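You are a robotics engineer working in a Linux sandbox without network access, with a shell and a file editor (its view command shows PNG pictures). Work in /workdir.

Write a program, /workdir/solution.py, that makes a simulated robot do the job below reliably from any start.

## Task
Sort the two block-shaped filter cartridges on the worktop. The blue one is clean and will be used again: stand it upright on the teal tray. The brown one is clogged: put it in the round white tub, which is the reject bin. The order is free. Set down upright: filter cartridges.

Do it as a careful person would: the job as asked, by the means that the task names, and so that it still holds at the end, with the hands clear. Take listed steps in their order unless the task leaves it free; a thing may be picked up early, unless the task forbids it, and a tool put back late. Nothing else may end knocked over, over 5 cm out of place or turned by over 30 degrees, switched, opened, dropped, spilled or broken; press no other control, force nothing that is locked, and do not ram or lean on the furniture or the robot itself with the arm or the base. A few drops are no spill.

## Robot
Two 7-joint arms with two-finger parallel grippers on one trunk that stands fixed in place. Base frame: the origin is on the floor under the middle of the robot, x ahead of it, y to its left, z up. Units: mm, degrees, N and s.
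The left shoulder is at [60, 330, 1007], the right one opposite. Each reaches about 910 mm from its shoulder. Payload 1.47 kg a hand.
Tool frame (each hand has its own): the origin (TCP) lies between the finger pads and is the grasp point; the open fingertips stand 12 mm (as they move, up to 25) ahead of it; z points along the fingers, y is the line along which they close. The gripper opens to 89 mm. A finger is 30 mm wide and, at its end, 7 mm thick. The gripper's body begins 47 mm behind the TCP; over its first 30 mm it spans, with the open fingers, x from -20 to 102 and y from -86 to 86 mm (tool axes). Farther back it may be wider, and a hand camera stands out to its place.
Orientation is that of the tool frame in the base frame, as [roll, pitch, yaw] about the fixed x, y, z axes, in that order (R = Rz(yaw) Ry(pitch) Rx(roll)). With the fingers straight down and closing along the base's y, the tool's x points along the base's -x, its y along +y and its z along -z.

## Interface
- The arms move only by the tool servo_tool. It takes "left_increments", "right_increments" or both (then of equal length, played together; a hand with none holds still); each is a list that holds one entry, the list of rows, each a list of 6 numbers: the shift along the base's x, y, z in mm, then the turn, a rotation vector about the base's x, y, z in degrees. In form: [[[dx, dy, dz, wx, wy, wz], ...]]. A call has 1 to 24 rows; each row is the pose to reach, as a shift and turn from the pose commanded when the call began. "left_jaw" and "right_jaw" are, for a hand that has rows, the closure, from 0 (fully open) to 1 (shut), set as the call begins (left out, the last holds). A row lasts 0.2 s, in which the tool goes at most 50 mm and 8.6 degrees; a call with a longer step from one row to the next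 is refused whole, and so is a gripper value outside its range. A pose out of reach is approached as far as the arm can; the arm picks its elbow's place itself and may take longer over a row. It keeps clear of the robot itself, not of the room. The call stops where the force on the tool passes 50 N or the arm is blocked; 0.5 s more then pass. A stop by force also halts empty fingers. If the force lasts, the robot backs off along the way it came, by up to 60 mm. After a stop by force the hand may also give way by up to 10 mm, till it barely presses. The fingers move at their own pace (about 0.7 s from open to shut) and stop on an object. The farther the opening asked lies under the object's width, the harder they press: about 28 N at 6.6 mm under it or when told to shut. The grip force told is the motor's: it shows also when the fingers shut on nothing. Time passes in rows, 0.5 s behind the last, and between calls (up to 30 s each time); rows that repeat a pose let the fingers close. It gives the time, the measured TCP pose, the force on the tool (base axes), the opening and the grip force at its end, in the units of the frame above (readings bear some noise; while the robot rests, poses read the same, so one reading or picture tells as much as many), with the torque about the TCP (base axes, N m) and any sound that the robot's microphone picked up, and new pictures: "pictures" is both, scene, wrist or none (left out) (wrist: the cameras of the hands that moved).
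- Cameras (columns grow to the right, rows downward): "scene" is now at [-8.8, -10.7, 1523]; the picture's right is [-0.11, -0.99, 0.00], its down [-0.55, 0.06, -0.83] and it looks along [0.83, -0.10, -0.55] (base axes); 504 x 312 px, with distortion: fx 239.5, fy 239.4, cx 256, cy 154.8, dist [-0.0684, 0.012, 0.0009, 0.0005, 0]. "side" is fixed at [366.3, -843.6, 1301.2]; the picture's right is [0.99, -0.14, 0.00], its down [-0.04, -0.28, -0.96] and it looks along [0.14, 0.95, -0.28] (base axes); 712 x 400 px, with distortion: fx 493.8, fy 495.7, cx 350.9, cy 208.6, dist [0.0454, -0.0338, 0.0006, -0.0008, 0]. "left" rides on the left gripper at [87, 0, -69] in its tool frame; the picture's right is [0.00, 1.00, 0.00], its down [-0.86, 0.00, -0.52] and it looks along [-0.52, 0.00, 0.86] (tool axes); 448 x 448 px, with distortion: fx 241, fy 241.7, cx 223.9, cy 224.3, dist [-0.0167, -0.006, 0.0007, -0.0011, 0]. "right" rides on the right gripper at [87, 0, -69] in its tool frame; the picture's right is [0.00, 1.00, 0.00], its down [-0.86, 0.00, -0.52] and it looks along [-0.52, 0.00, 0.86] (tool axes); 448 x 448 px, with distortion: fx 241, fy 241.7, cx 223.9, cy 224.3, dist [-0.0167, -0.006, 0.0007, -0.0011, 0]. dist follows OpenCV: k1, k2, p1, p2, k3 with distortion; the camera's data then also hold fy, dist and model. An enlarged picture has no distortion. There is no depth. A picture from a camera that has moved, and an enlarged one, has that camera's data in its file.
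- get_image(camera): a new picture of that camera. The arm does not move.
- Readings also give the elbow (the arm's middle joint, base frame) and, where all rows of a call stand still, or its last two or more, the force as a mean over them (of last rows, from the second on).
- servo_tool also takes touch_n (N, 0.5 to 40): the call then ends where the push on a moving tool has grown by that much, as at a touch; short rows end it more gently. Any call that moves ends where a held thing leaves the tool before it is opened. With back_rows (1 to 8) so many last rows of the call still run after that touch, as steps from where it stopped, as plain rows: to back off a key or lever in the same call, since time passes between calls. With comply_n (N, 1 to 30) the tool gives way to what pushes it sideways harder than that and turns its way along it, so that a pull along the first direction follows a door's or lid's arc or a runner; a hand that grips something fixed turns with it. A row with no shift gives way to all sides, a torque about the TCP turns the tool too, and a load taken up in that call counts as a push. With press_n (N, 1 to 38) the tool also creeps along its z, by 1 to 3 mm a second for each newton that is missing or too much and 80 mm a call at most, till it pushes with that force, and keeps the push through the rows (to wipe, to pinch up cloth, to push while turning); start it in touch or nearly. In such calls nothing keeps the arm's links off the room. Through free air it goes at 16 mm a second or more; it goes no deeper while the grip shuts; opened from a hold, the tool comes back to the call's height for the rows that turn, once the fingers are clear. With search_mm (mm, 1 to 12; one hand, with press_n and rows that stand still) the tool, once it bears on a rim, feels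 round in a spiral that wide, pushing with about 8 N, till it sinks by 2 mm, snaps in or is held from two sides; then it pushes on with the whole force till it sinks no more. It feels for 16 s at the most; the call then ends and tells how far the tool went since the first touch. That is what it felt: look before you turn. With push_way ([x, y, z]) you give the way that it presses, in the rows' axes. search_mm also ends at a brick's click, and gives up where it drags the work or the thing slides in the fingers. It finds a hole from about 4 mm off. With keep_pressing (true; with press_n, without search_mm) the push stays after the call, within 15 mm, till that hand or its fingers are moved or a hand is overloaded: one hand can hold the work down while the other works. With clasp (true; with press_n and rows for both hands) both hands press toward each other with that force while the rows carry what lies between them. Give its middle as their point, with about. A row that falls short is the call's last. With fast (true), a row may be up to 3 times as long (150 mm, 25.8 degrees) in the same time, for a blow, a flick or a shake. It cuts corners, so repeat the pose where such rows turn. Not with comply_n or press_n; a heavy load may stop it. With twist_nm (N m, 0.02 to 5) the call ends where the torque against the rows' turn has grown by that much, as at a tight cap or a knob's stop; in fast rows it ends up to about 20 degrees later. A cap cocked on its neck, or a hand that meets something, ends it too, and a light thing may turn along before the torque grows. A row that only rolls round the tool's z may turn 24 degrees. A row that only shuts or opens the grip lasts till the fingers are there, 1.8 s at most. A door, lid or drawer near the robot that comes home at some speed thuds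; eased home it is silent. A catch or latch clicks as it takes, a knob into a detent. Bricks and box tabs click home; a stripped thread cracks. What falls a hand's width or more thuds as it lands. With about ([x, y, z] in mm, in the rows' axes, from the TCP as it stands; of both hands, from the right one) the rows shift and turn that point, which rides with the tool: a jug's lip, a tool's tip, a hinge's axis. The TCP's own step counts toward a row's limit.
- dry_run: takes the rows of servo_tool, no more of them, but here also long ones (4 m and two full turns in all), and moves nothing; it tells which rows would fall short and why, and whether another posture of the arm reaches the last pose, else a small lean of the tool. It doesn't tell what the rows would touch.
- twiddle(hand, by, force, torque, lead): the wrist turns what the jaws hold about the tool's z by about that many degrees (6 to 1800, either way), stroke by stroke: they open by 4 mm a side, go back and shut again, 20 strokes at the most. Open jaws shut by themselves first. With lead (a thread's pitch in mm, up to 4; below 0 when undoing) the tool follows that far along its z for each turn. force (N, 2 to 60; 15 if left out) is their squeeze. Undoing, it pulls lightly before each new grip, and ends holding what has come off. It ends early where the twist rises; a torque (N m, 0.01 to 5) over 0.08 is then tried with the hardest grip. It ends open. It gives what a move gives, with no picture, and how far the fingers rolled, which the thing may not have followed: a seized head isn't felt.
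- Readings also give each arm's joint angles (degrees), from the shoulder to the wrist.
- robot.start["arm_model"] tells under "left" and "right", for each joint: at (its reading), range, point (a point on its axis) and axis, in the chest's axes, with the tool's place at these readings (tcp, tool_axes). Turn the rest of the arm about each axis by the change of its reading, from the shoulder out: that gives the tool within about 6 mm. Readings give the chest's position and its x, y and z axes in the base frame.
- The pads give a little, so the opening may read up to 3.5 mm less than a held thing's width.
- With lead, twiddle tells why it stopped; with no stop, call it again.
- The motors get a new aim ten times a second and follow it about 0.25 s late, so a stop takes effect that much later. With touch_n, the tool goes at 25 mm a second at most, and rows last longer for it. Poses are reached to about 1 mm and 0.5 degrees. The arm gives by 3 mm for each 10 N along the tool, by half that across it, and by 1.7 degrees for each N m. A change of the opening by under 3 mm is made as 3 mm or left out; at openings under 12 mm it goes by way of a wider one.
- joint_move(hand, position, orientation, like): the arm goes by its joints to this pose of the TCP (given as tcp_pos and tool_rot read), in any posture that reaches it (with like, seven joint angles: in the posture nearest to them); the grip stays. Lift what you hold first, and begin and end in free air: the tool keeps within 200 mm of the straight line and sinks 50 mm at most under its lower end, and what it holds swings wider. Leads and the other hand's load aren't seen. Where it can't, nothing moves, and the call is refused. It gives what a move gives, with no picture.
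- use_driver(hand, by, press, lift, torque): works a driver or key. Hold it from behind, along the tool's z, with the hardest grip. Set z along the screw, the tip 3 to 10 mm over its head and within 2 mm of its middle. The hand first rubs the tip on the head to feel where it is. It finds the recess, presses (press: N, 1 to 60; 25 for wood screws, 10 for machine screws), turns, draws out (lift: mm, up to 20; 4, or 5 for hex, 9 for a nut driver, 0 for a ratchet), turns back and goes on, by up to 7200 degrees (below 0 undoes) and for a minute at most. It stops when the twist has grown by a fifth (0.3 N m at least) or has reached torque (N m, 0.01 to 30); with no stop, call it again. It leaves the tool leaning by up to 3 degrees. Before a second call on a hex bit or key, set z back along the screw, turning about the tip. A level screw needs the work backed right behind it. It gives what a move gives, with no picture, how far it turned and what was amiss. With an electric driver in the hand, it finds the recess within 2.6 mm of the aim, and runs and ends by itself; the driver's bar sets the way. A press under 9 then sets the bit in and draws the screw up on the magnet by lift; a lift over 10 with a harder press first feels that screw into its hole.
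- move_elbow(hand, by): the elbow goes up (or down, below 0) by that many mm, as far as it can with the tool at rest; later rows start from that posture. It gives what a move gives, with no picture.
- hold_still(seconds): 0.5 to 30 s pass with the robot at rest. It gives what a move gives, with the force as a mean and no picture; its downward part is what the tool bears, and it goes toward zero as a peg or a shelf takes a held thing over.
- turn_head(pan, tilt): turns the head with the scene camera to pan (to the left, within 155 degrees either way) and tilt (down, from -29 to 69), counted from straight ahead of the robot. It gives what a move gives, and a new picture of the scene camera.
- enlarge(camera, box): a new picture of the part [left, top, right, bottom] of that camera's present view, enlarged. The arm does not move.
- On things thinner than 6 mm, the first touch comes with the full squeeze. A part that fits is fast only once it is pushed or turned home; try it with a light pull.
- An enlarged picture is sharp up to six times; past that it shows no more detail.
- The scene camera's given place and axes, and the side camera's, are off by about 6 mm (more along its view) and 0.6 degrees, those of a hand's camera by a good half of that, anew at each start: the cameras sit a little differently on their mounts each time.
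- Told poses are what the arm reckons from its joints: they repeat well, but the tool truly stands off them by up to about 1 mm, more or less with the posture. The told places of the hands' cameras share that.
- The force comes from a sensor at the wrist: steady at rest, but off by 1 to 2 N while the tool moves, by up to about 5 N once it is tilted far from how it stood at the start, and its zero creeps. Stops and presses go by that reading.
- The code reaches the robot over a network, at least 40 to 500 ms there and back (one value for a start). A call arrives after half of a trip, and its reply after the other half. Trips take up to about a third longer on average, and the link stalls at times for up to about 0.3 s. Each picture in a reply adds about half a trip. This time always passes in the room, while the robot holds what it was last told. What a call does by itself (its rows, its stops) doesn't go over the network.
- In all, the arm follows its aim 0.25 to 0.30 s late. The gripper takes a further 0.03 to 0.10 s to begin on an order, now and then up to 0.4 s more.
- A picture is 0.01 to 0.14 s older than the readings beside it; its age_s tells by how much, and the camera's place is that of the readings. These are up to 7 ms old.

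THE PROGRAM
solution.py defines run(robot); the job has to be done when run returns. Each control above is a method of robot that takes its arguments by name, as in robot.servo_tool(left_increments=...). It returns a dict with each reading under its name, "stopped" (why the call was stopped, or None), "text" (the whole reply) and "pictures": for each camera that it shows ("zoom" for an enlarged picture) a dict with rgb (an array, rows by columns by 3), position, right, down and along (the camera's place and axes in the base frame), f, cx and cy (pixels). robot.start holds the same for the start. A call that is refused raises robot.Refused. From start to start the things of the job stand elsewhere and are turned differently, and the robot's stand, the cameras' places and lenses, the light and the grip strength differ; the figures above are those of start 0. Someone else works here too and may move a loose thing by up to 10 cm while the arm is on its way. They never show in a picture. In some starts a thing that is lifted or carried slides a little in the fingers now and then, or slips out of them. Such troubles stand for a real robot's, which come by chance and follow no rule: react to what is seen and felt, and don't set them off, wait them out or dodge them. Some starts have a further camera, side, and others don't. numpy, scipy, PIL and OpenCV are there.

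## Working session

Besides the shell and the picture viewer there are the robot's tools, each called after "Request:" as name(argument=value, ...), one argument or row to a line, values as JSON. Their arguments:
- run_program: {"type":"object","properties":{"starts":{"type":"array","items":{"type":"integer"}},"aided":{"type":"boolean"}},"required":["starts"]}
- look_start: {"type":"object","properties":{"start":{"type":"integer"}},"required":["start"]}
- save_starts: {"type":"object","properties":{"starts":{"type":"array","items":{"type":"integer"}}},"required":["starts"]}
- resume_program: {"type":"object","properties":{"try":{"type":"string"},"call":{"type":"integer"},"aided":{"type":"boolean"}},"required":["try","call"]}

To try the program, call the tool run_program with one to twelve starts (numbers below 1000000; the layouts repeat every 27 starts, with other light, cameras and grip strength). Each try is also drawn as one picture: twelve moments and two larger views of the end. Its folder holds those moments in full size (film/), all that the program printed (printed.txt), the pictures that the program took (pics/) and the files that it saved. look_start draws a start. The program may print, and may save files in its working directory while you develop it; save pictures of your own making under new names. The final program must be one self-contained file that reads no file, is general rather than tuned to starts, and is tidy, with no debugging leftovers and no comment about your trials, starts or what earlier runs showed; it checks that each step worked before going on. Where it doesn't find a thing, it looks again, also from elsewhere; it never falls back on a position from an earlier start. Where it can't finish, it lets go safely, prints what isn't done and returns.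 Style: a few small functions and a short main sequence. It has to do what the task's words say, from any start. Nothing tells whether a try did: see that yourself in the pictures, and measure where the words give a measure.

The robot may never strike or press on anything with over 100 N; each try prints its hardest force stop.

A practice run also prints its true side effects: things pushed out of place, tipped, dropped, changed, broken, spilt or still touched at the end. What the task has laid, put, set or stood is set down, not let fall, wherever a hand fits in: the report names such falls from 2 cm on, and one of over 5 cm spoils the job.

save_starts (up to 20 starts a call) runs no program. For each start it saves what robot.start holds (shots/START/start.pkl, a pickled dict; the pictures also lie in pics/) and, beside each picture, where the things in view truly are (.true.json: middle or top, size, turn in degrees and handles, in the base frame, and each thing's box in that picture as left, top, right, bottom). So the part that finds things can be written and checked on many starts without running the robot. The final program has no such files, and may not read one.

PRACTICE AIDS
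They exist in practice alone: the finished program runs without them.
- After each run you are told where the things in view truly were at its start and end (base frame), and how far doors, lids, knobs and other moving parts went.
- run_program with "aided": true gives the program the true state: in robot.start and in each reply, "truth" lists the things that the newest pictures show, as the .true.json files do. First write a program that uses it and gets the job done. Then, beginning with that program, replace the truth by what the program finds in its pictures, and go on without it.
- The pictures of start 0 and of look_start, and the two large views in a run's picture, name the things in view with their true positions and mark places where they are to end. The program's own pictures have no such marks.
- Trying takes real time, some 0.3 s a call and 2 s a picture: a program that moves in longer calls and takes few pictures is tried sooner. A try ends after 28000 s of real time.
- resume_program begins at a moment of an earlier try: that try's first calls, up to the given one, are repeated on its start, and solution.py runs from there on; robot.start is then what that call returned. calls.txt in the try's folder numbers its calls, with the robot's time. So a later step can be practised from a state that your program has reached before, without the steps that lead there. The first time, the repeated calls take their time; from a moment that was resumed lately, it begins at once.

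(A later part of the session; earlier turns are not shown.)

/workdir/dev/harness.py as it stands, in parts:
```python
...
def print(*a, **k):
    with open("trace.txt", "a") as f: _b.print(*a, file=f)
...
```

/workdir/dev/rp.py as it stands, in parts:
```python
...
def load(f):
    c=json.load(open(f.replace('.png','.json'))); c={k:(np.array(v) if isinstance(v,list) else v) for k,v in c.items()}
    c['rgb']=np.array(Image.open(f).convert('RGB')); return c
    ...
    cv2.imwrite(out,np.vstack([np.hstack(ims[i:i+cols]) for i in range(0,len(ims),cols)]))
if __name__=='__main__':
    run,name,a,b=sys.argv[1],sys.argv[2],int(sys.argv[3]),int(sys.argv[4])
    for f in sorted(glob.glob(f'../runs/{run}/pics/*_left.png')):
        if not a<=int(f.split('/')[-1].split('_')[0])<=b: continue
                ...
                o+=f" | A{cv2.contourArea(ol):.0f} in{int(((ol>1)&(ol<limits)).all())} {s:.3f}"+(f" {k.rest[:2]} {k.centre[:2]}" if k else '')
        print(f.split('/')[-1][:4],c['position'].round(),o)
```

View /workdir/dev/a.png

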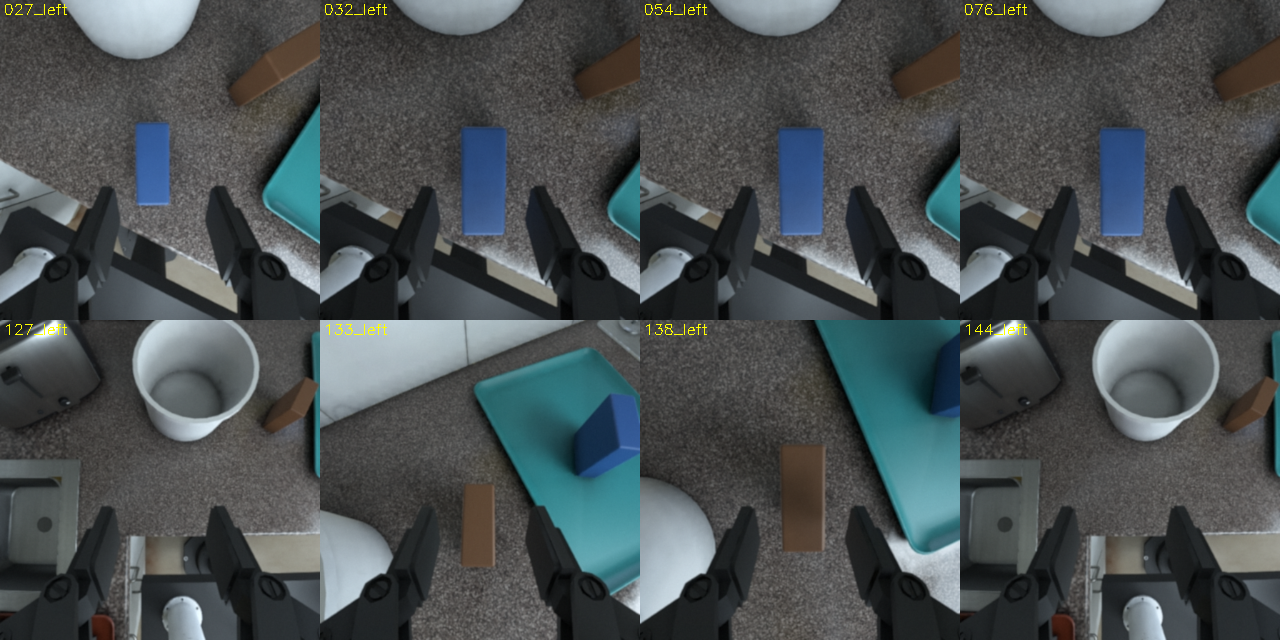

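```bash
cd /workdir/dev; export OMP_NUM_THREADS=1; python3 - <<'EOF'
exec(open('/workdir/dev/rp.py').read().split("if __name__")[0])
for run in ('018_start100','018_start105'):
    o=[]
    for f in sorted(glob.glob(f'../runs/{run}/pics/*_left.png')):
        c=json.load(open(f.replace('.png','.json'))); r,d,a=map(np.array,(c['right'],c['down'],c['along']))
        x=-.86*d-.52*a; z=-.52*d+.86*a; tcp=np.array(c['position'])-87*x+69*z
        o.append(f"{f.split('/')[-1][:3]}:{tcp[0]:.0f},{tcp[1]:.0f},{tcp[2]:.0f} h{np.degrees(np.arctan2(r[0],-r[1])):.0f} t{np.degrees(np.arctan2(x[2],-z[2])):.0f}")
    print(run,' | '.join(x for x in o if ',1240 ' not in x and ',1241 ' not in x and ',1239 ' not in x)[:3300]); print()
EOF
```

```text
018_start100 000:265,182,1299 h180 t-0 | 024:497,77,1095 h20 t25 | 029:504,74,1051 h19 t25 | 033:513,79,987 h19 t25 | 035:508,78,1022 h19 t25 | 037:545,146,1026 h3 t25 | 053:530,142,1095 h4 t25 | 057:535,146,1052 h3 t25 | 061:545,146,986 h3 t25 | 063:540,146,1022 h3 t25 | 065:580,218,1030 h-12 t25 | 081:554,222,1095 h-13 t25 | 085:559,221,1052 h-12 t25 | 089:568,220,986 h-13 t25 | 091:563,222,1022 h-12 t25 | 093:579,217,1030 h-12 t25 | 104:490,280,1200 h-0 t40 | 108:691,193,1115 h-13 t55 | 115:501,59,1199 h-25 t40 | 121:471,440,1199 h10 t35 | 126:620,261,1160 h-5 t55 | 131:541,-110,1180 h-40 t45 | 140:463,372,1095 h71 t35 | 144:467,380,1052 h71 t35 | 148:472,392,987 h71 t35 | 150:469,385,1022 h71 t35 | 152:470,385,1036 h71 t35 | 167:491,281,1200 h-0 t40 | 171:690,193,1114 h-12 t55 | 176:501,61,1199 h-25 t40 | 181:471,440,1200 h10 t35 | 186:621,259,1159 h-5 t55 | 191:541,-109,1179 h-40 t45 | 199:461,362,1095 h72 t35 | 203:463,366,1051 h73 t38 | 206:468,380,987 h72 t38 | 209:465,372,1022 h73 t38 | 211:465,372,1036 h73 t38 | 214:492,291,1037 h56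 t38 | 226:490,280,1200 h-0 t40 | 230:694,193,1114 h-12 t55 | 235:501,60,1200 h-25 t40 | 240:471,440,1200 h10 t35 | 245:620,260,1159 h-5 t55 | 250:541,-110,1180 h-40 t45 | 258:475,273,1094 h61 t45 | 262:479,279,1052 h60 t45 | 265:489,295,987 h60 t45 | 267:484,286,1022 h60 t45 | 269:484,286,1055 h60 t45 | 272:508,214,1056 h45 t45 | 274:533,142,1054 h30 t45 | 276:557,69,1056 h16 t45 | 278:580,-3,1055 h1 t45 | 280:606,-75,1054 h-14 t45 | 284:630,-148,1054 h-28 t45 | 286:655,-220,1055 h-43 t45 | 291:641,-212,1094 h-43 t45 | 302:490,280,1200 h-0 t40 | 306:691,192,1115 h-13 t56 | 312:500,60,1200 h-25 t40 | 317:471,440,1199 h10 t35 | 322:620,262,1159 h-5 t55 | 327:540,-111,1178 h-40 t45 | 342:490,279,1200 h-0 t40 | 346:691,192,1115 h-12 t55 | 352:501,61,1199 h-25 t40 | 357:471,441,1200 h10 t35 | 361:620,261,1160 h-5 t55 | 366:541,-109,1179 h-40 t45 | 381:491,280,1199 h0 t40 | 385:693,195,1115 h-12 t55 | 391:500,60,1200 h-26 t40 | 396:471,440,1201 h10 t35 | 401:620,261,1160 h-5 t55 | 406:541,-109,1179 h-40 t45

018_start105 000:287,142,1277 h-180 t-0 | 028:451,393,1095 h-85 t45 | 033:452,397,1051 h-85 t55 | 037:455,375,984 h-84 t55 | 039:453,386,1019 h-85 t55 | 041:453,386,1033 h-85 t55 | 044:494,304,1033 h-78 t55 | 046:534,222,1033 h-71 t56 | 049:575,140,1034 h-64 t55 | 051:615,58,1033 h-58 t55 | 054:656,-23,1035 h-51 t55 | 056:696,-105,1033 h-44 t55 | 058:735,-187,1032 h-37 t55 | 065:720,-176,1095 h-38 t55 | 084:470,35,1094 h32 t40 | 089:477,52,1052 h29 t40 | 092:487,59,994 h29 t40 | 095:479,54,1030 h29 t40 | 097:529,105,1032 h15 t40 | 099:579,154,1036 h1 t40 | 102:628,204,1037 h-13 t40 | 104:631,205,1045 h-12 t40 | 106:631,205,1104 h-12 t40 | 119:608,212,1095 h-10 t40 | 123:618,211,1052 h-10 t40 | 127:632,208,995 h-10 t40 | 129:622,209,1029 h-9 t40 | 143:613,209,1095 h-15 t40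 | 147:625,205,1052 h-13 t40 | 150:637,202,995 h-14 t40 | 152:629,205,1030 h-13 t40 | 154:631,207,1037 h-12 t40 | 167:659,240,1095 h23 t42 | 171:685,247,1005 h22 t30 | 175:697,253,936 h23 t30 | 177:690,251,970 h22 t30 | 179:690,250,982 h22 t30 | 181:676,251,981 h7 t30 | 183:660,249,981 h-8 t30 | 185:644,250,982 h-24 t30 | 188:630,250,981 h-39 t30 | 204:585,269,1094 h-41 t40 | 209:611,250,1005 h-40 t15 | 212:616,246,936 h-40 t15 | 226:591,282,1096 h-42 t40 | 231:617,262,1006 h-42 t15 | 234:622,258,936 h-41 t15 | 240:408,399,1242 h-0 t37 | 246:577,266,1095 h-41 t40 | 250:602,248,1006 h-41 t15 | 254:607,245,936 h-41 t15 | 256:605,247,970 h-41 t15 | 258:605,246,981 h-41 t15 | 260:596,245,981 h-24 t15 | 262:588,243,981 h-8 t15 | 264:578,243,981 h9 t15 | 267:569,242,982 h25 t15 | 269:560,240,980 h41 t15 | 282:542,225,1094 h47 t15 | 286:549,228,1006 h48 t15 | 289:553,231,936 h49 t15 | 304:520,226,1095 h46 t25 | 309:522,222,1006 h46 t0 | 312:522,222,936 h46 t-0 | 314:522,222,971 h46 t-0 | 316:523,222,981 h46 t-0 | 318:523,225,981 h31 t0 | 321:524,228,981 h14 t-1 | 323:525,230,981 h-2 t-1 | 325:527,233,980 h-18 t-0 | 327:528,236,981 h-33 t-0 | 329:529,239,981 h-50 t0 | 331:530,241,980 h-66 t-0 | 348:529,232,1095 h-66 t15 | 352:534,228,1006 h-66 t15 | 355:539,223,937 h-66 t15 | 357:537,226,971 h-66 t15 | 359:537,226,981 h-66 t15 | 361:534,229,981 h-82 t15 | 363:530,233,981 h-98 t15 | 365:526,236,981 h-114 t15 | 368:522,239,981 h-130 t15 | 370:520,243,981 h-146 t15 | 376:519,244,1096 h-146 t45 | 393:455,202,1094 h34 t30 | 398:471,208,1006 h34 t30 | 401:480,215,936 h34 t30 | 403:475,213,970 h34 t30 | 405:434,185,1037 h34 t30 | 407:440,181,1037 h32 t15 | 409:447,176,1037 h30 t0 | 411:453,173,1038 h28 t-15 | 414:459,169,1037 h26 t-30 | 416:465,166,1037 h24 t-45 | 418:471,162,1037 h23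 t-60 | 420:477,165,1040 h22 t-60 | 441:489,279,1199 h0 t40 | 447:776,172,1115 h-12 t55 | 453:499,60,1199 h-25 t40 | 458:469,439,1200 h10 t35 | 463:618,262,1161 h-5 t55 | 468:539,-109,1180 h-40 t45 | 483:488,280,1200 h-0 t40 | 490:776,171,1114 h-13 t55 | 496:499,59,1200 h-25 t40 | 501:470,440,1199 h10 t35 | 506:619,259,1159 h-5 t55 | 511:539,-111,1179 h-40 t45 | 526:489,279,1199 h-0 t40 | 532:776,172,1115 h-12 t55 | 538:500,60,1199 h-25 t40 | 543:468,440,1200 h10 t35 | 547:618,261,1160 h-5 t55 | 552:539,-110,1180 h-40 t45
```

View /workdir/runs/018_start105/film.png

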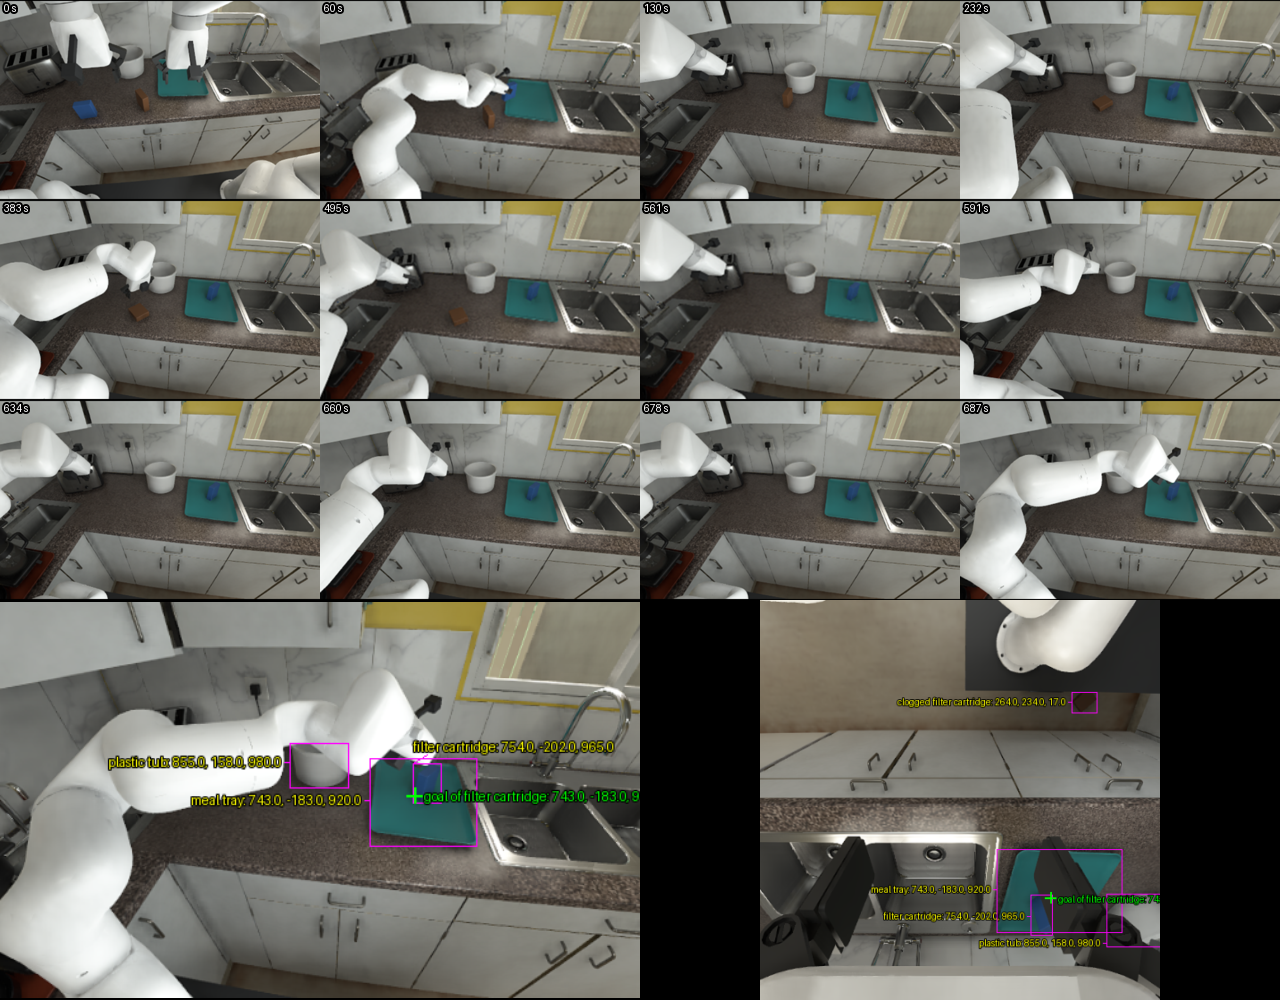

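```bash
cd /workdir/dev; cat p1_head.py p2_vision.py
```

```text
"""Sort two filter cartridges: the blue one onto the teal tray, the brown one into the white tub.

The left arm does the work. A pose is [x, y, z, heading, tilt]: the fingers lean from straight down
by the tilt toward the heading and close along a level line, with the hand camera on the upper side.
The world is a dict of what was last seen of "blue", "brown", "tray" and "tub"; under "placed" it names
the cartridges that were set down at their goals rather than fell there. Units: mm, degrees.
"""
from collections import namedtuple
from contextlib import suppress
from itertools import islice, product

import cv2
import numpy as np
from scipy.optimize import least_squares
from scipy.spatial.transform import Rotation

GOALS = {"blue": "tray", "brown": "tub"}
ROUNDS = 30

# The workplace.
WORKTOP, FLOOR, RIM = 910, 914.5, 1050  # heights: the worktop, the tray's and tub's floor, the tub's rim
TUB_OUTER, TUB_INNER, TUB_FOOT = 113, 103, 97  # radii
TRAY = np.array([306., 416.])
CARTRIDGE, BEVEL = np.array([84., 34., 100.]), 2.5  # width, thickness, height; its rounded edges
CORNERS = np.array(list(product((-.5, .5), repeat=3))) * CARTRIDGE
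SURFACE = np.array(list(product((-.5, 0, .5), (-.5, .5), (-.5, 0, .5)))) * CARTRIDGE
RESTS = {"upright": np.eye(3),
         "on edge": np.array([[0., 0, 1], [0, 1, 0], [-1, 0, 0]]),
         "flat": np.array([[0., 0, 1], [1, 0, 0], [0, 1, 0]])}
COLOURS = {"blue": (204, 240, .38), "brown": (14, 33, .27), "tray": (160, 200, .25)}  # hues, least saturation
GRID = np.stack(np.meshgrid(np.arange(200, 1060, 2.), np.arange(-600, 760, 2.), indexing="ij"), -1)
WAYS = np.stack([np.cos(np.arange(36) * np.pi / 18), np.sin(np.arange(36) * np.pi / 18)])
UP = np.array([0., 0., 1.])

# The robot.
SHOULDER, WRIST_REACH = np.array([60., 330., 1007.]), 649
FULL_OPENING, READY_OPENING = 88.7, 56
HOVER, NEAR = 1095, 1052  # heights at which the empty hand clears the tub, and the cartridges
TIGHT, AMPLE = 3, 25  # the least room that a move may leave, and the most that counts
FREE, BRISK, SLOW, GENTLE, CREEP = 37, 25, 12, 6, 2.2  # speeds, in mm a row
LEG = 100  # how far a load is carried between two looks at it
# Grips as tilt, offset from the middle toward the hand, and depth under the upper face.
UPRIGHT_GRIPS = [(5, 0, 23), (15, 4, 23), (25, 7, 23), (30, 9, 23), (35, 10, 23), (38, 11, 23), (45, 14, 23),
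                 (5, 0, 15), (15, 4, 15), (25, 7, 15), (30, 9, 15), (35, 4, 15), (40, 4, 15), (45, 4, 15), (50, 4, 15),
                 (55, 17, 26), (55, 30, 26), (70, 22, 31), (70, 36, 31), (55, 17, 18), (70, 22, 23), (70, 36, 23)]
LYING_GRIPS = [(-30, -17, 20), (-20, -14, 20), (0, 0, 20), (0, 25, 20), (15, 5, 20), (30, 12, 20), (30, 32, 20),
               (45, 22, 20), (45, 38, 20), (55, 25, 20), (70, 36, 20)]
TURNING_PLACES = [(330, 200), (430, 200)]  # in front of the wall cupboards, where the hand can swing round
RIGHT_PARKED = np.array([200., -480., 1280.])
VIEWS = np.array([[410., 400, 1240, 0, 37], [490, 280, 1200, 0, 40], [500, 60, 1200, -25, 40],
                  [470, 440, 1200, 10, 35], [620, 260, 1160, -5, 55], [540, -110, 1180, -40, 45]])

Cartridge = namedtuple("Cartridge", "centre axes rest")
Grasp = namedtuple("Grasp", "name pose opening held")  # held: the cartridge in the tool's frame
Plan = namedtuple("Plan", "score goal grasp approach delivery")


class Trouble(Exception):
    """A step didn't work out."""


class Stuck(Trouble):
    """There is no step to take."""

# ---------------------------------------------------------------- seeing

def project(cam, points):
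    """Pixels of points in the base frame; those outside the lens's field land off the picture."""
    offset = points - cam["position"]
    depth = np.maximum(offset @ cam["along"], 1)
    u, v = offset @ cam["right"] / depth, offset @ cam["down"] / depth
    k1, k2, p1, p2, _ = cam["dist"]
    r2 = np.minimum(u * u + v * v, 2.5)
    scale = 1 + k1 * r2 + k2 * r2 * r2
    bent = np.stack([u * scale + 2 * p1 * u * v + p2 * (r2 + 2 * u * u),
                     v * scale + 2 * p2 * u * v + p1 * (r2 + 2 * v * v)], -1)
    return bent * [cam["f"], cam["fy"]] + [cam["cx"] - .5, cam["cy"] - .5]


def from_above(cam, image, height):
    """The image laid on the level plane at this height, one value for each point of GRID."""
    pixels = project(cam, np.dstack([GRID, np.full(GRID.shape[:2], height)])).astype(np.float32)
    return cv2.remap(image, pixels, None, cv2.INTER_LINEAR)


def colour_masks(cam, name):
    """Where the colour shows plainly, and the same with its glare, which pales it but doesn't weaken it."""
    rgb = cv2.GaussianBlur(cam["rgb"].astype(np.float32), (0, 0), .8) + 1
    grey = rgb.mean(2)
    white = (grey > np.percentile(grey, 40)) & (rgb.max(2) < 245) & (np.ptp(rgb, axis=2) < .3 * grey)
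    if white.sum() > 500:
        rgb /= np.median(rgb[white] / grey[white, None], 0)
    hue, saturation, value = cv2.split(cv2.cvtColor(rgb, cv2.COLOR_RGB2HSV))
    low, high, least = COLOURS[name]
    plain = (hue > low) & (hue < high) & (saturation > least) & (value > 22)
    strength = saturation * value
    usual = np.median(strength[plain]) if plain.any() else np.inf
    glossy = plain | (hue > low - 8) & (hue < high + 3) & (strength > .55 * usual)
    return [cv2.morphologyEx(m.astype(np.uint8), cv2.MORPH_OPEN, np.ones((3, 3), np.uint8)) for m in (plain, glossy)]


def blobs(mask, least):
    """Outlines of the mask's patches, the largest first."""
    outlines = cv2.findContours(mask, cv2.RETR_EXTERNAL, cv2.CHAIN_APPROX_NONE)[0]
    return [o[:, 0] for o in sorted(outlines, key=cv2.contourArea, reverse=True) if cv2.contourArea(o) > least]


def resting(x, y, yaw, rest):
    c, s = np.cos(np.radians(yaw)), np.sin(np.radians(yaw))
    axes = np.array([[c, -s, 0], [s, c, 0], [0, 0, 1]]) @ RESTS[rest]
    return Cartridge(np.array([x, y, WORKTOP + np.abs(axes[2]) @ CARTRIDGE / 2]), axes, rest)


def corners(cartridge):
    return cartridge.centre + CORNERS @ cartridge.axes.T


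def silhouette(cam, cartridge):
    """The least and the most that a cartridge's outline extends along WAYS, in pixels.

    Faces seen at a grazing angle lose their colour, so they may be missing from the outline.
    """
    points = cartridge.centre + CORNERS * (1 - 2 * BEVEL / CARTRIDGE) @ cartridge.axes.T
    sight = (cam["position"] - points) @ cartridge.axes
    sure = (sight * np.sign(CORNERS)).max(1) > .45 * np.linalg.norm(sight, axis=1)
    rounding = BEVEL * cam["f"] / np.maximum((points - cam["position"]) @ cam["along"], 1)
    reach = project(cam, points) @ WAYS + rounding[:, None]
    return reach[sure | ~sure.any()].max(0), reach.max(0)


def fit_cartridge(cam, outline, rest):
    """The cartridge in this rest that matches an outline best, after its misfit relative to its size."""
    extent = (outline @ WAYS).max(0)
    u, v = (outline.mean(0) - [cam["cx"], cam["cy"]]) / cam["f"]
    ray = cam["along"] + u * cam["right"] + v * cam["down"]
    x, y, _ = cam["position"] + ray * (resting(0, 0, 0, rest).centre[2] + 10 - cam["position"][2]) / min(ray[2], -.01)
    if not (230 < x < 1000 and -550 < y < 650):
        return np.inf, None

    def misfit(q):
        return np.r_[extent + q[3] - np.clip(extent + q[3], *silhouette(cam, resting(*q[:3], rest))), 4 * q[3]]

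    def score(fit):
        unseen = np.abs(silhouette(cam, resting(*fit.x[:3], rest))[1] - extent).mean()
        pixels = np.abs(fit.fun).mean() + .08 * unseen
        return (pixels if rest == "upright" else 1.3 * pixels + .15) / np.sqrt(cv2.contourArea(outline))

    fits = [least_squares(misfit, [x, y, yaw, 0], loss="soft_l1", max_nfev=25) for yaw in (0, 45, 90, 135)]
    fit = min(fits, key=score)
    return score(fit), resting(*fit.x[:3], rest)


def find_cartridge(cam, name):
    limits = np.array(cam["rgb"].shape[1::-1]) - 2
    outlines = [o for mask in colour_masks(cam, name) for o in blobs(mask, 80)[:3] if ((o > 1) & (o < limits)).all()]
    fits = [fit_cartridge(cam, outline, rest) for outline in outlines for rest in RESTS]
    misfit, cartridge = min(fits, key=lambda fit: fit[0], default=(np.inf, None))
    return cartridge if misfit < .035 else None


def keep_top(cartridge, earlier):
    """Both ends look alike, so a lying cartridge's top is the end it was before, or the one it toppled toward."""
    hint = 200 * earlier.axes[:, 2] + cartridge.centre - earlier.centre
    if cartridge.rest == "upright" or cartridge.axes[:, 2] @ hint >= 0:
        return cartridge
    return cartridge._replace(axes=np.diag([-1, -1, 1]) @ cartridge.axes)


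def find_held(cam, grasp, tcp, axes):
    """The held cartridge's middle in the tool's frame, judged by the end that is clear of the hand."""
    def misfit(centre, extent):
        cartridge = Cartridge(tcp + axes @ centre, axes @ grasp.held.axes, None)
        return (extent - np.clip(extent, *silhouette(cam, cartridge)))[WAYS[1] < -.01]

    for outline in blobs(colour_masks(cam, grasp.name)[0], 2500)[:1]:
        fit = least_squares(misfit, grasp.held.centre, loss="soft_l1", args=((outline @ WAYS).max(0),))
        if np.abs(fit.fun).mean() < 3:
            return fit.x
    return None


def find_tray(cam):
    """The tray's corners in the base frame, if enough of it shows."""
    patches = blobs(from_above(cam, colour_masks(cam, "tray")[0], FLOOR + 10), 400)
    if not patches:
        return None
    columns, rows = np.vstack(patches).T
    outline = cv2.convexHull(GRID[rows, columns].astype(np.float32))
    box = cv2.minAreaRect(outline)
    whole = np.abs(np.sort(box[1]) - TRAY).max() < 35 and cv2.contourArea(outline) > .65 * TRAY.prod()
    return cv2.boxPoints(box) if whole else None


def circle_evidence(cam, height, radius, bright_inside=True):
    """For each point of GRID, the share of a level circle about it that shows as an edge."""
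    light = np.log(cv2.GaussianBlur(cam["rgb"].astype(np.float32).mean(2), (0, 0), .7) + 10)
    plane = cv2.GaussianBlur(from_above(cam, light, height), (0, 0), 1)
    seen = cv2.erode(from_above(cam, np.ones(light.shape, np.uint8), height), np.ones((13, 13), np.uint8))
    slope = np.stack(np.gradient(plane), -1) * seen[..., None] * (-1. if bright_inside else 1.)
    slope /= np.linalg.norm(slope, axis=2, keepdims=True) + .015
    angles = np.radians(np.arange(0, 360, 4))
    total = np.zeros(plane.shape)
    for way in np.stack([np.cos(angles), np.sin(angles)], 1):
        edge = np.maximum(slope @ way, 0) ** 2
        total += np.roll(edge ** 4, tuple(np.round(-way * radius / 2).astype(int)), (0, 1))
    return total / len(angles)


def find_tub(cam):
    rim = circle_evidence(cam, RIM, TUB_OUTER) + circle_evidence(cam, RIM, TUB_INNER, False)
    foot = circle_evidence(cam, WORKTOP, TUB_FOOT)
    evidence = cv2.GaussianBlur(rim + cv2.dilate(foot, np.ones((5, 5), np.uint8)), (0, 0), 1)
    best = np.unravel_index(evidence.argmax(), evidence.shape)
    return GRID[best] if evidence[best] > .3 else None


def find(cam, name):
    if name in GOALS:
        return find_cartridge(cam, name)
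    return find_tub(cam) if name == "tub" else find_tray(cam)


def depth_in(tray, point):
    return cv2.pointPolygonTest(tray, (float(point[0]), float(point[1])), True)


def is_sorted(name, world):
    if name not in world["placed"] or not {name, GOALS[name]} <= set(world) or world[name].rest != "upright":
        return False
    if GOALS[name] == "tub":
        return np.linalg.norm(world[name].centre[:2] - world["tub"]) < TUB_FOOT
    return depth_in(world["tray"], world[name].centre) > 55


def unsorted(world):
    return [name for name in GOALS if not is_sorted(name, world)]


def in_the_open(world):
    """The things to keep an eye on: all but a cartridge that stands in the tub."""
    return ["tub", "tray"] + [name for name in GOALS if GOALS[name] != "tub" or not is_sorted(name, world)]
```

```bash
cd /workdir/dev; cat p3_plan.py
```

```text
# ---------------------------------------------------------------- planning

def level(heading):
    return np.array([np.cos(np.radians(heading)), np.sin(np.radians(heading)), 0 * heading]).T


def bearing(point):
    """Heading from the shoulder to a point."""
    return np.degrees(np.arctan2(point[1] - SHOULDER[1], point[0] - SHOULDER[0]))


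def nearest_turn(angle, to):
    return to + (angle - to + 180) % 360 - 180


def tool_axes(pose):
    ahead, tilt = level(pose[..., 3]), np.radians(pose[..., 4:])
    x = ahead * np.cos(tilt) + UP * np.sin(tilt)
    z = ahead * np.sin(tilt) - UP * np.cos(tilt)
    return np.stack([x, np.cross(z, x), z], -1)


def carried(held, pose):
    """The held cartridge in the base frame."""
    return Cartridge(pose[:3] + tool_axes(pose) @ held.centre, tool_axes(pose) @ held.axes, held.rest)


def wrist_at(pose):
    fingers = tool_axes(pose)[..., 2]
    flange = pose[..., :3] - 247 * fingers - SHOULDER
    outward = flange - fingers * np.sum(flange * fingers, -1, keepdims=True)
    return SHOULDER + flange - 76 * outward / np.linalg.norm(outward, axis=-1, keepdims=True)


def moved(pose, up=0., back=0., tilt=0.):
    return pose + np.r_[UP * up - level(pose[3]) * back, 0, tilt]


def drawn_up(pose, height):
    """The pose from which the hand comes down on this one, drawn back a little as it leans."""
    return moved(pose, up=height - pose[2], back=.006 * pose[4] * (height - pose[2]))


def interpolate(route, step):
    """Poses along a route, at most a step apart; a degree counts as 6 mm."""
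    poses = [route[0]]
    for a, b in zip(route, route[1:]):
        length = max(np.linalg.norm((b - a)[:3]), 6 * np.linalg.norm((b - a)[3:]))
        poses.extend(np.linspace(a, b, int(length / step) + 2)[1:])
    return np.array(poses)


def hand_spheres(opening):
    """Fingers, knuckles, body, the box under it, camera and flange as rows of x, y, z, radius."""
    half, tip = opening / 2, 26 - 14 * (opening / FULL_OPENING) ** 2
    side = [(x, half + 6, tip - back, 8) for x in (-8, 8) for back in (7, 25, 43)]
    side += [(0, 25 + .87 * half, -23 - .65 * half, 13), (0, 42 + .73 * half, -30 - .9 * half, 14),
             (0, 26, -73, 28), (0, 22, -105, 33), (0, 15, -135, 38), (-46, 8, -95, 14), (-46, 8, -112, 14)]
    middle = [(88, 0, -84, 22), (0, 0, -180, 42), (0, 0, -225, 42), (0, 0, -262, 42)]
    return np.vstack([side, np.multiply(side, [1, -1, 1, 1]), middle])


def furniture_gap(points):
    """Distance to the worktop, wall cupboards and appliances, drawn large enough for any stand."""
    x, y, z = np.moveaxis(points, -1, 0)
    cupboards = np.max([1355 - z, -70 - y, np.min([572 - x, .7 * (1010 - x - y), 730 - y], 0)], 0)
    coffee_maker = np.max([z - 1175, 540 - y, x - 260], 0)
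    toaster = np.max([z - 1115, 550 - y, .7 * (1215 - x - y)], 0)
    return np.min([z - WORKTOP + 10, cupboards, coffee_maker, toaster], 0)


def things_gap(points, world):
    """Distance to the tub's wall and to the cartridges."""
    gap = np.full(points.shape[:-1], np.inf)
    if "tub" in world:
        wall = np.interp(points[..., 2], [WORKTOP, RIM], [TUB_FOOT, TUB_OUTER]) - 5
        beside = np.abs(np.linalg.norm(points[..., :2] - world["tub"], axis=-1) - wall) - 5
        gap = np.hypot(np.maximum(beside, 0), np.maximum(points[..., 2] - RIM, 0))
    for cartridge in (world[name] for name in GOALS if name in world):
        outside = np.abs((points - cartridge.centre) @ cartridge.axes) - CARTRIDGE / 2
        gap = np.minimum(gap, np.linalg.norm(np.maximum(outside, 0), axis=-1))
    return gap


def margin(route, world, opening, held=None, grace=0):
    """The least room that a route leaves to obstacles and to the ends of the arm's reach.

    Over so many centimetres of grace the held cartridge may brush what it rested against.
    """
    poses = interpolate(route, 10)
    axes, spheres, wrist = tool_axes(poses).swapaxes(1, 2), hand_spheres(opening), wrist_at(poses)
    points = np.concatenate([poses[:, None, :3] + spheres[:, :3] @ axes, wrist[:, None]], 1)
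    gaps = np.minimum(furniture_gap(points), things_gap(points, world)) - np.r_[spheres[:, 3], 55]
    stretch = np.linalg.norm(wrist - SHOULDER, axis=1)
    room = min(gaps.min(), (WRIST_REACH + 3 - stretch.max()) / 1.5, (stretch.min() - 190) / 6, AMPLE)
    if held is not None:
        load = poses[:, None, :3] + (held.centre + SURFACE @ held.axes.T) @ axes
        gaps = things_gap(load - 12 * UP, world)  # it may slide down on the way
        gaps[:grace] = np.maximum(gaps[:grace], TIGHT + 1)
        room = min(room, gaps.min())
    return room


def best(options):
    return max(options, key=lambda option: option[0], default=None)


def clearest(routes, world, opening):
    """The margin of the clearest route for the empty hand, and that route; earlier ones are preferred."""
    rooms = []
    while len(rooms) < len(routes) and AMPLE not in rooms:
        rooms.append(margin(routes[len(rooms)], world, opening))
    index = np.argmax(rooms - np.arange(len(rooms)) / 2)
    return rooms[index], routes[index]


def free_route(start, goal, world, opening):
    low, high = (start, goal) if start[2] < goal[2] else (goal, start)
    bends = [np.r_[high[:2], low[2:]], np.r_[high[:2], low[2], high[3:]], np.r_[high[:3], low[3:]]]
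    detours = [[]] + [[bend] for bend in bends] + [[np.r_[VIEWS[1][:2], low[2:]], VIEWS[1]]]
    detours += [[np.r_[place, low[2], pose[3:]] for pose in (start, goal)] for place in TURNING_PLACES]
    return clearest([[start, *detour, goal] for detour in detours], world, opening)


def way_out(start, world, opening):
    """Margin and route up off a cartridge, in the plane of the fingers, till the hand is over everything."""
    routes = [[start, moved(start, HOVER - start[2], back, lean)]
              for lean, back in product((0, 10, 20, 30, -15), (0, 20, 50))]
    return clearest(routes, world, opening)


def lookouts(world):
    """Poses from which the hand camera sees the worktop, and one from which it sees into the tub."""
    yield from VIEWS[:2]
    if "tub" in world:
        yield moved(np.r_[world["tub"], HOVER + 20, bearing(world["tub"]), 55], back=75)
    yield from VIEWS[2:]


def grasps(name, cartridge):
    """Grasps near a standing cartridge's top, or along a lying one."""
    upright = cartridge.rest == "upright"
    along, top = cartridge.axes[:, 0 if upright else 2], 2 * cartridge.centre[2] - WORKTOP
    for flip, (tilt, offset, depth) in product((0, 180), UPRIGHT_GRIPS if upright else LYING_GRIPS):
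        heading = nearest_turn(np.degrees(np.arctan2(along[1], along[0])) + flip, bearing(cartridge.centre))
        point = np.r_[cartridge.centre[:2], max(top - depth, WORKTOP + 26)] - level(heading) * offset
        pose = np.r_[point, heading, tilt]
        axes = tool_axes(pose)
        held = Cartridge(axes.T @ (cartridge.centre - point), axes.T @ cartridge.axes, cartridge.rest)
        if abs(heading - bearing(point)) < 160:
            yield Grasp(name, pose, FULL_OPENING if cartridge.rest == "flat" else READY_OPENING, held)


def awkwardness(grasp):
    offset, _, depth = np.abs(tool_axes(np.r_[0, 0, 0, 0, grasp.pose[4]]) @ grasp.held.centre)
    return abs(grasp.pose[3] - bearing(grasp.pose)) / 20 + abs(grasp.pose[4] - 33) / 5 + offset / 4 + depth / 2


def resting_pose(held, rest, spot, heading):
    """The hand's pose in which the held cartridge rests on the spot."""
    x, _, z = held.axes @ RESTS[rest][2]
    pose = np.r_[spot + UP * (np.abs(RESTS[rest][2]) @ CARTRIDGE) / 2, heading, np.degrees(np.arctan2(x, -z))]
    pose[:3] -= tool_axes(pose) @ held.centre
    return pose


def is_secure(held):
    return np.all(np.abs(held.centre @ held.axes) < CARTRIDGE / 2 + 3)


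def may_lower(grasp, pose, below, world):
    """Whether the held cartridge can go straight down and rest there as it did before."""
    off_the_rim = abs(depth_in(world["tray"], carried(grasp.held, pose).centre)) > 55
    plumb = abs(pose[4] - grasp.pose[4]) < 2
    return off_the_rim and plumb and margin([pose, below], world, grasp.opening, grasp.held) > 0


def averted(held, pose):
    """The cost of laying a cartridge with its top away from the robot, where it is hard to stand up."""
    return 30 * carried(held, pose).axes[:, 2] @ level(bearing(pose))


def spots(goal, start, world):
    """Where a cartridge may be stood, as point, heading and the cost of that choice."""
    if goal == "tub":
        heading = bearing(world["tub"])
        return [(np.r_[world["tub"], FLOOR] + level(heading) * ahead, heading, 0) for ahead in range(0, 41, 5)]
    if goal == "tray":
        middle = world["tray"].mean(0)
        points = [middle + shift for shift in product(range(-90, 91, 30), repeat=2)]
        return [(np.r_[p, FLOOR], bearing(p), np.linalg.norm(p - middle) / 8)
                for p in points if depth_in(world["tray"], p) > 100]
    points = [p for p in np.array(list(product((465., 515., 565.), range(80, 481, 80))))
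              if depth_in(world["tray"], p) < -75 and np.linalg.norm(p - world["tub"]) > 200]
    return [(np.r_[p, WORKTOP], bearing(p) + turn, abs(turn) / 45 + np.linalg.norm(p - start[:2]) / 100)
            for p in points for turn in range(-135, 136, 45)]


def bends(start, before, goal):
    """Where a carry turns, each with its cost: it rises at once, or stays low till it nears the tub."""
    for lean, back in product({0, before[4] - start[4]}, (0, 50)):
        yield moved(start, max(before[2] - start[2], 0), back, lean), (abs(lean) + back) / 15
    if goal == "tub" and start[2] < HOVER:
        yield np.r_[before[:2], start[2] + 8, before[3], start[4]], 0


def landings(grasp, start, goal, world):
    """The best few poses for setting down at the goal that the hand can also leave again, each after its score."""
    rest, options = grasp.held.rest if goal == "aside" else "upright", []
    for spot, heading, cost in spots(goal, start, world):
        end = resting_pose(grasp.held, rest, spot, heading)
        room = margin([end, moved(end, up=25)], world, grasp.opening, grasp.held) if abs(end[4]) < 85 else 0
        if room > TIGHT:
            options.append((2 * room - cost - averted(grasp.held, end), end))
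    options.sort(key=lambda option: -option[0])
    return islice((option for option in options if way_out(option[1], world, grasp.opening)[0] > TIGHT), 3)


def deliveries(grasp, start, goal, world):
    """Ways to set the held cartridge down at the goal, as score and route; low carries are preferred.

    A route has four poses: its bend, before the goal, over it, and resting on it.
    """
    for score, end in landings(grasp, start, goal, world):
        distance = np.linalg.norm((end - start)[:2])
        far = goal == "tub" and distance > 170
        heights = (165, 185, 205) if far else (45, 135, 165, 185)
        standoffs = [(130, False), (220, False), (200, True), (250, True)] if far else [(0, False)]
        for height, lean, (standoff, plumb) in product(heights, (0, 15, 30, 40), standoffs):
            over = moved(end, up=height, back=lean, tilt=lean)
            before = moved(over, back=max(standoff - lean, 0), tilt=-lean * plumb)
            last = margin([before, over, end], world, grasp.opening, grasp.held)
            cost = (before - end)[4] / 4 + max(standoff - distance, 0) / 3
            for bend, detour in bends(start, before, goal) if last > TIGHT else ():
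                grace = 6 if bend[2] > start[2] + 60 else 0
                room = min(last, margin([start, bend, before], world, grasp.opening, grasp.held, grace))
                aloft = height / 40 + np.linalg.norm((end - bend)[:2]) / 6 if goal == "tub" else height / 2
                if room > TIGHT:
                    yield score + room - cost - detour - aloft, [bend, before, over, end]


def without(name, world):
    return {key: thing for key, thing in world.items() if key != name}


def plans(name, goal, start, world):
    """Ways to bring a cartridge to the goal, beginning with the roomiest grasps."""
    others, options = without(name, world), []
    for grasp in grasps(name, world[name]):
        hovers = [[drawn_up(moved(grasp.pose, tilt=lean), HOVER), poised(grasp), grasp.pose] for lean in (0, 12, 25)]
        room, (hover, _, _) = clearest(hovers, others, grasp.opening)
        if room > TIGHT:
            change = np.abs(hover - start) @ [.01, .01, 0, .03, .03]
            options.append((2 * room - awkwardness(grasp) - change, grasp, hover))
    for score, grasp, hover in sorted(options, key=lambda option: -option[0]):
        way, approach = free_route(start, hover, world, grasp.opening)
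        delivery = best(deliveries(grasp, lifted(grasp), goal, others)) if way > 0 else None
        if delivery:
            yield Plan(score + delivery[0], goal, grasp, approach, delivery[1])


def poised(grasp):
    return drawn_up(grasp.pose, min(grasp.pose[2] + 70, NEAR))


def lifted(grasp):
    return drawn_up(grasp.pose, grasp.pose[2] + 35)


def handiness(point, world):
    """How well the hand could get at a cartridge that lay there."""
    room = min(things_gap(np.r_[point[:2], WORKTOP + 50], world), abs(depth_in(world["tray"], point)) + 80, 150)
    return room - np.linalg.norm(point[:2] - [520, np.clip(point[1], 150, 350)]) / 3


def drags(name, start, world):
    """Ways to draw a cartridge to a handier place under the shut fingertips, as score and route."""
    others, top = without(name, world), world[name].centre * [1, 1, 2] - WORKTOP * UP
    gain, shift = best((handiness(top + shift, others) - handiness(top, others), np.r_[shift, 0, 0])
                       for length in (10, 20, 35, 50, 70) for shift in level(np.arange(0., 360, 20)) * length)
    for turn, tilt in product(range(-120, 121, 30), (20, 30, 45)) if gain > 4 else ():
        pose = np.r_[top, bearing(top) + turn, tilt]
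        pose[:3] += 15 * np.sin(np.radians(tilt)) * UP - 26 * tool_axes(pose)[:, 2]
        hover = drawn_up(pose, HOVER)
        way, approach = free_route(start, hover, world, 0)
        room = min(way, margin([hover, pose, pose + shift, hover + shift], others, 0))
        if room > TIGHT:
            yield gain + room - abs(turn) / 20 - abs(tilt - 30) / 5, [*approach, pose, pose + shift]
```

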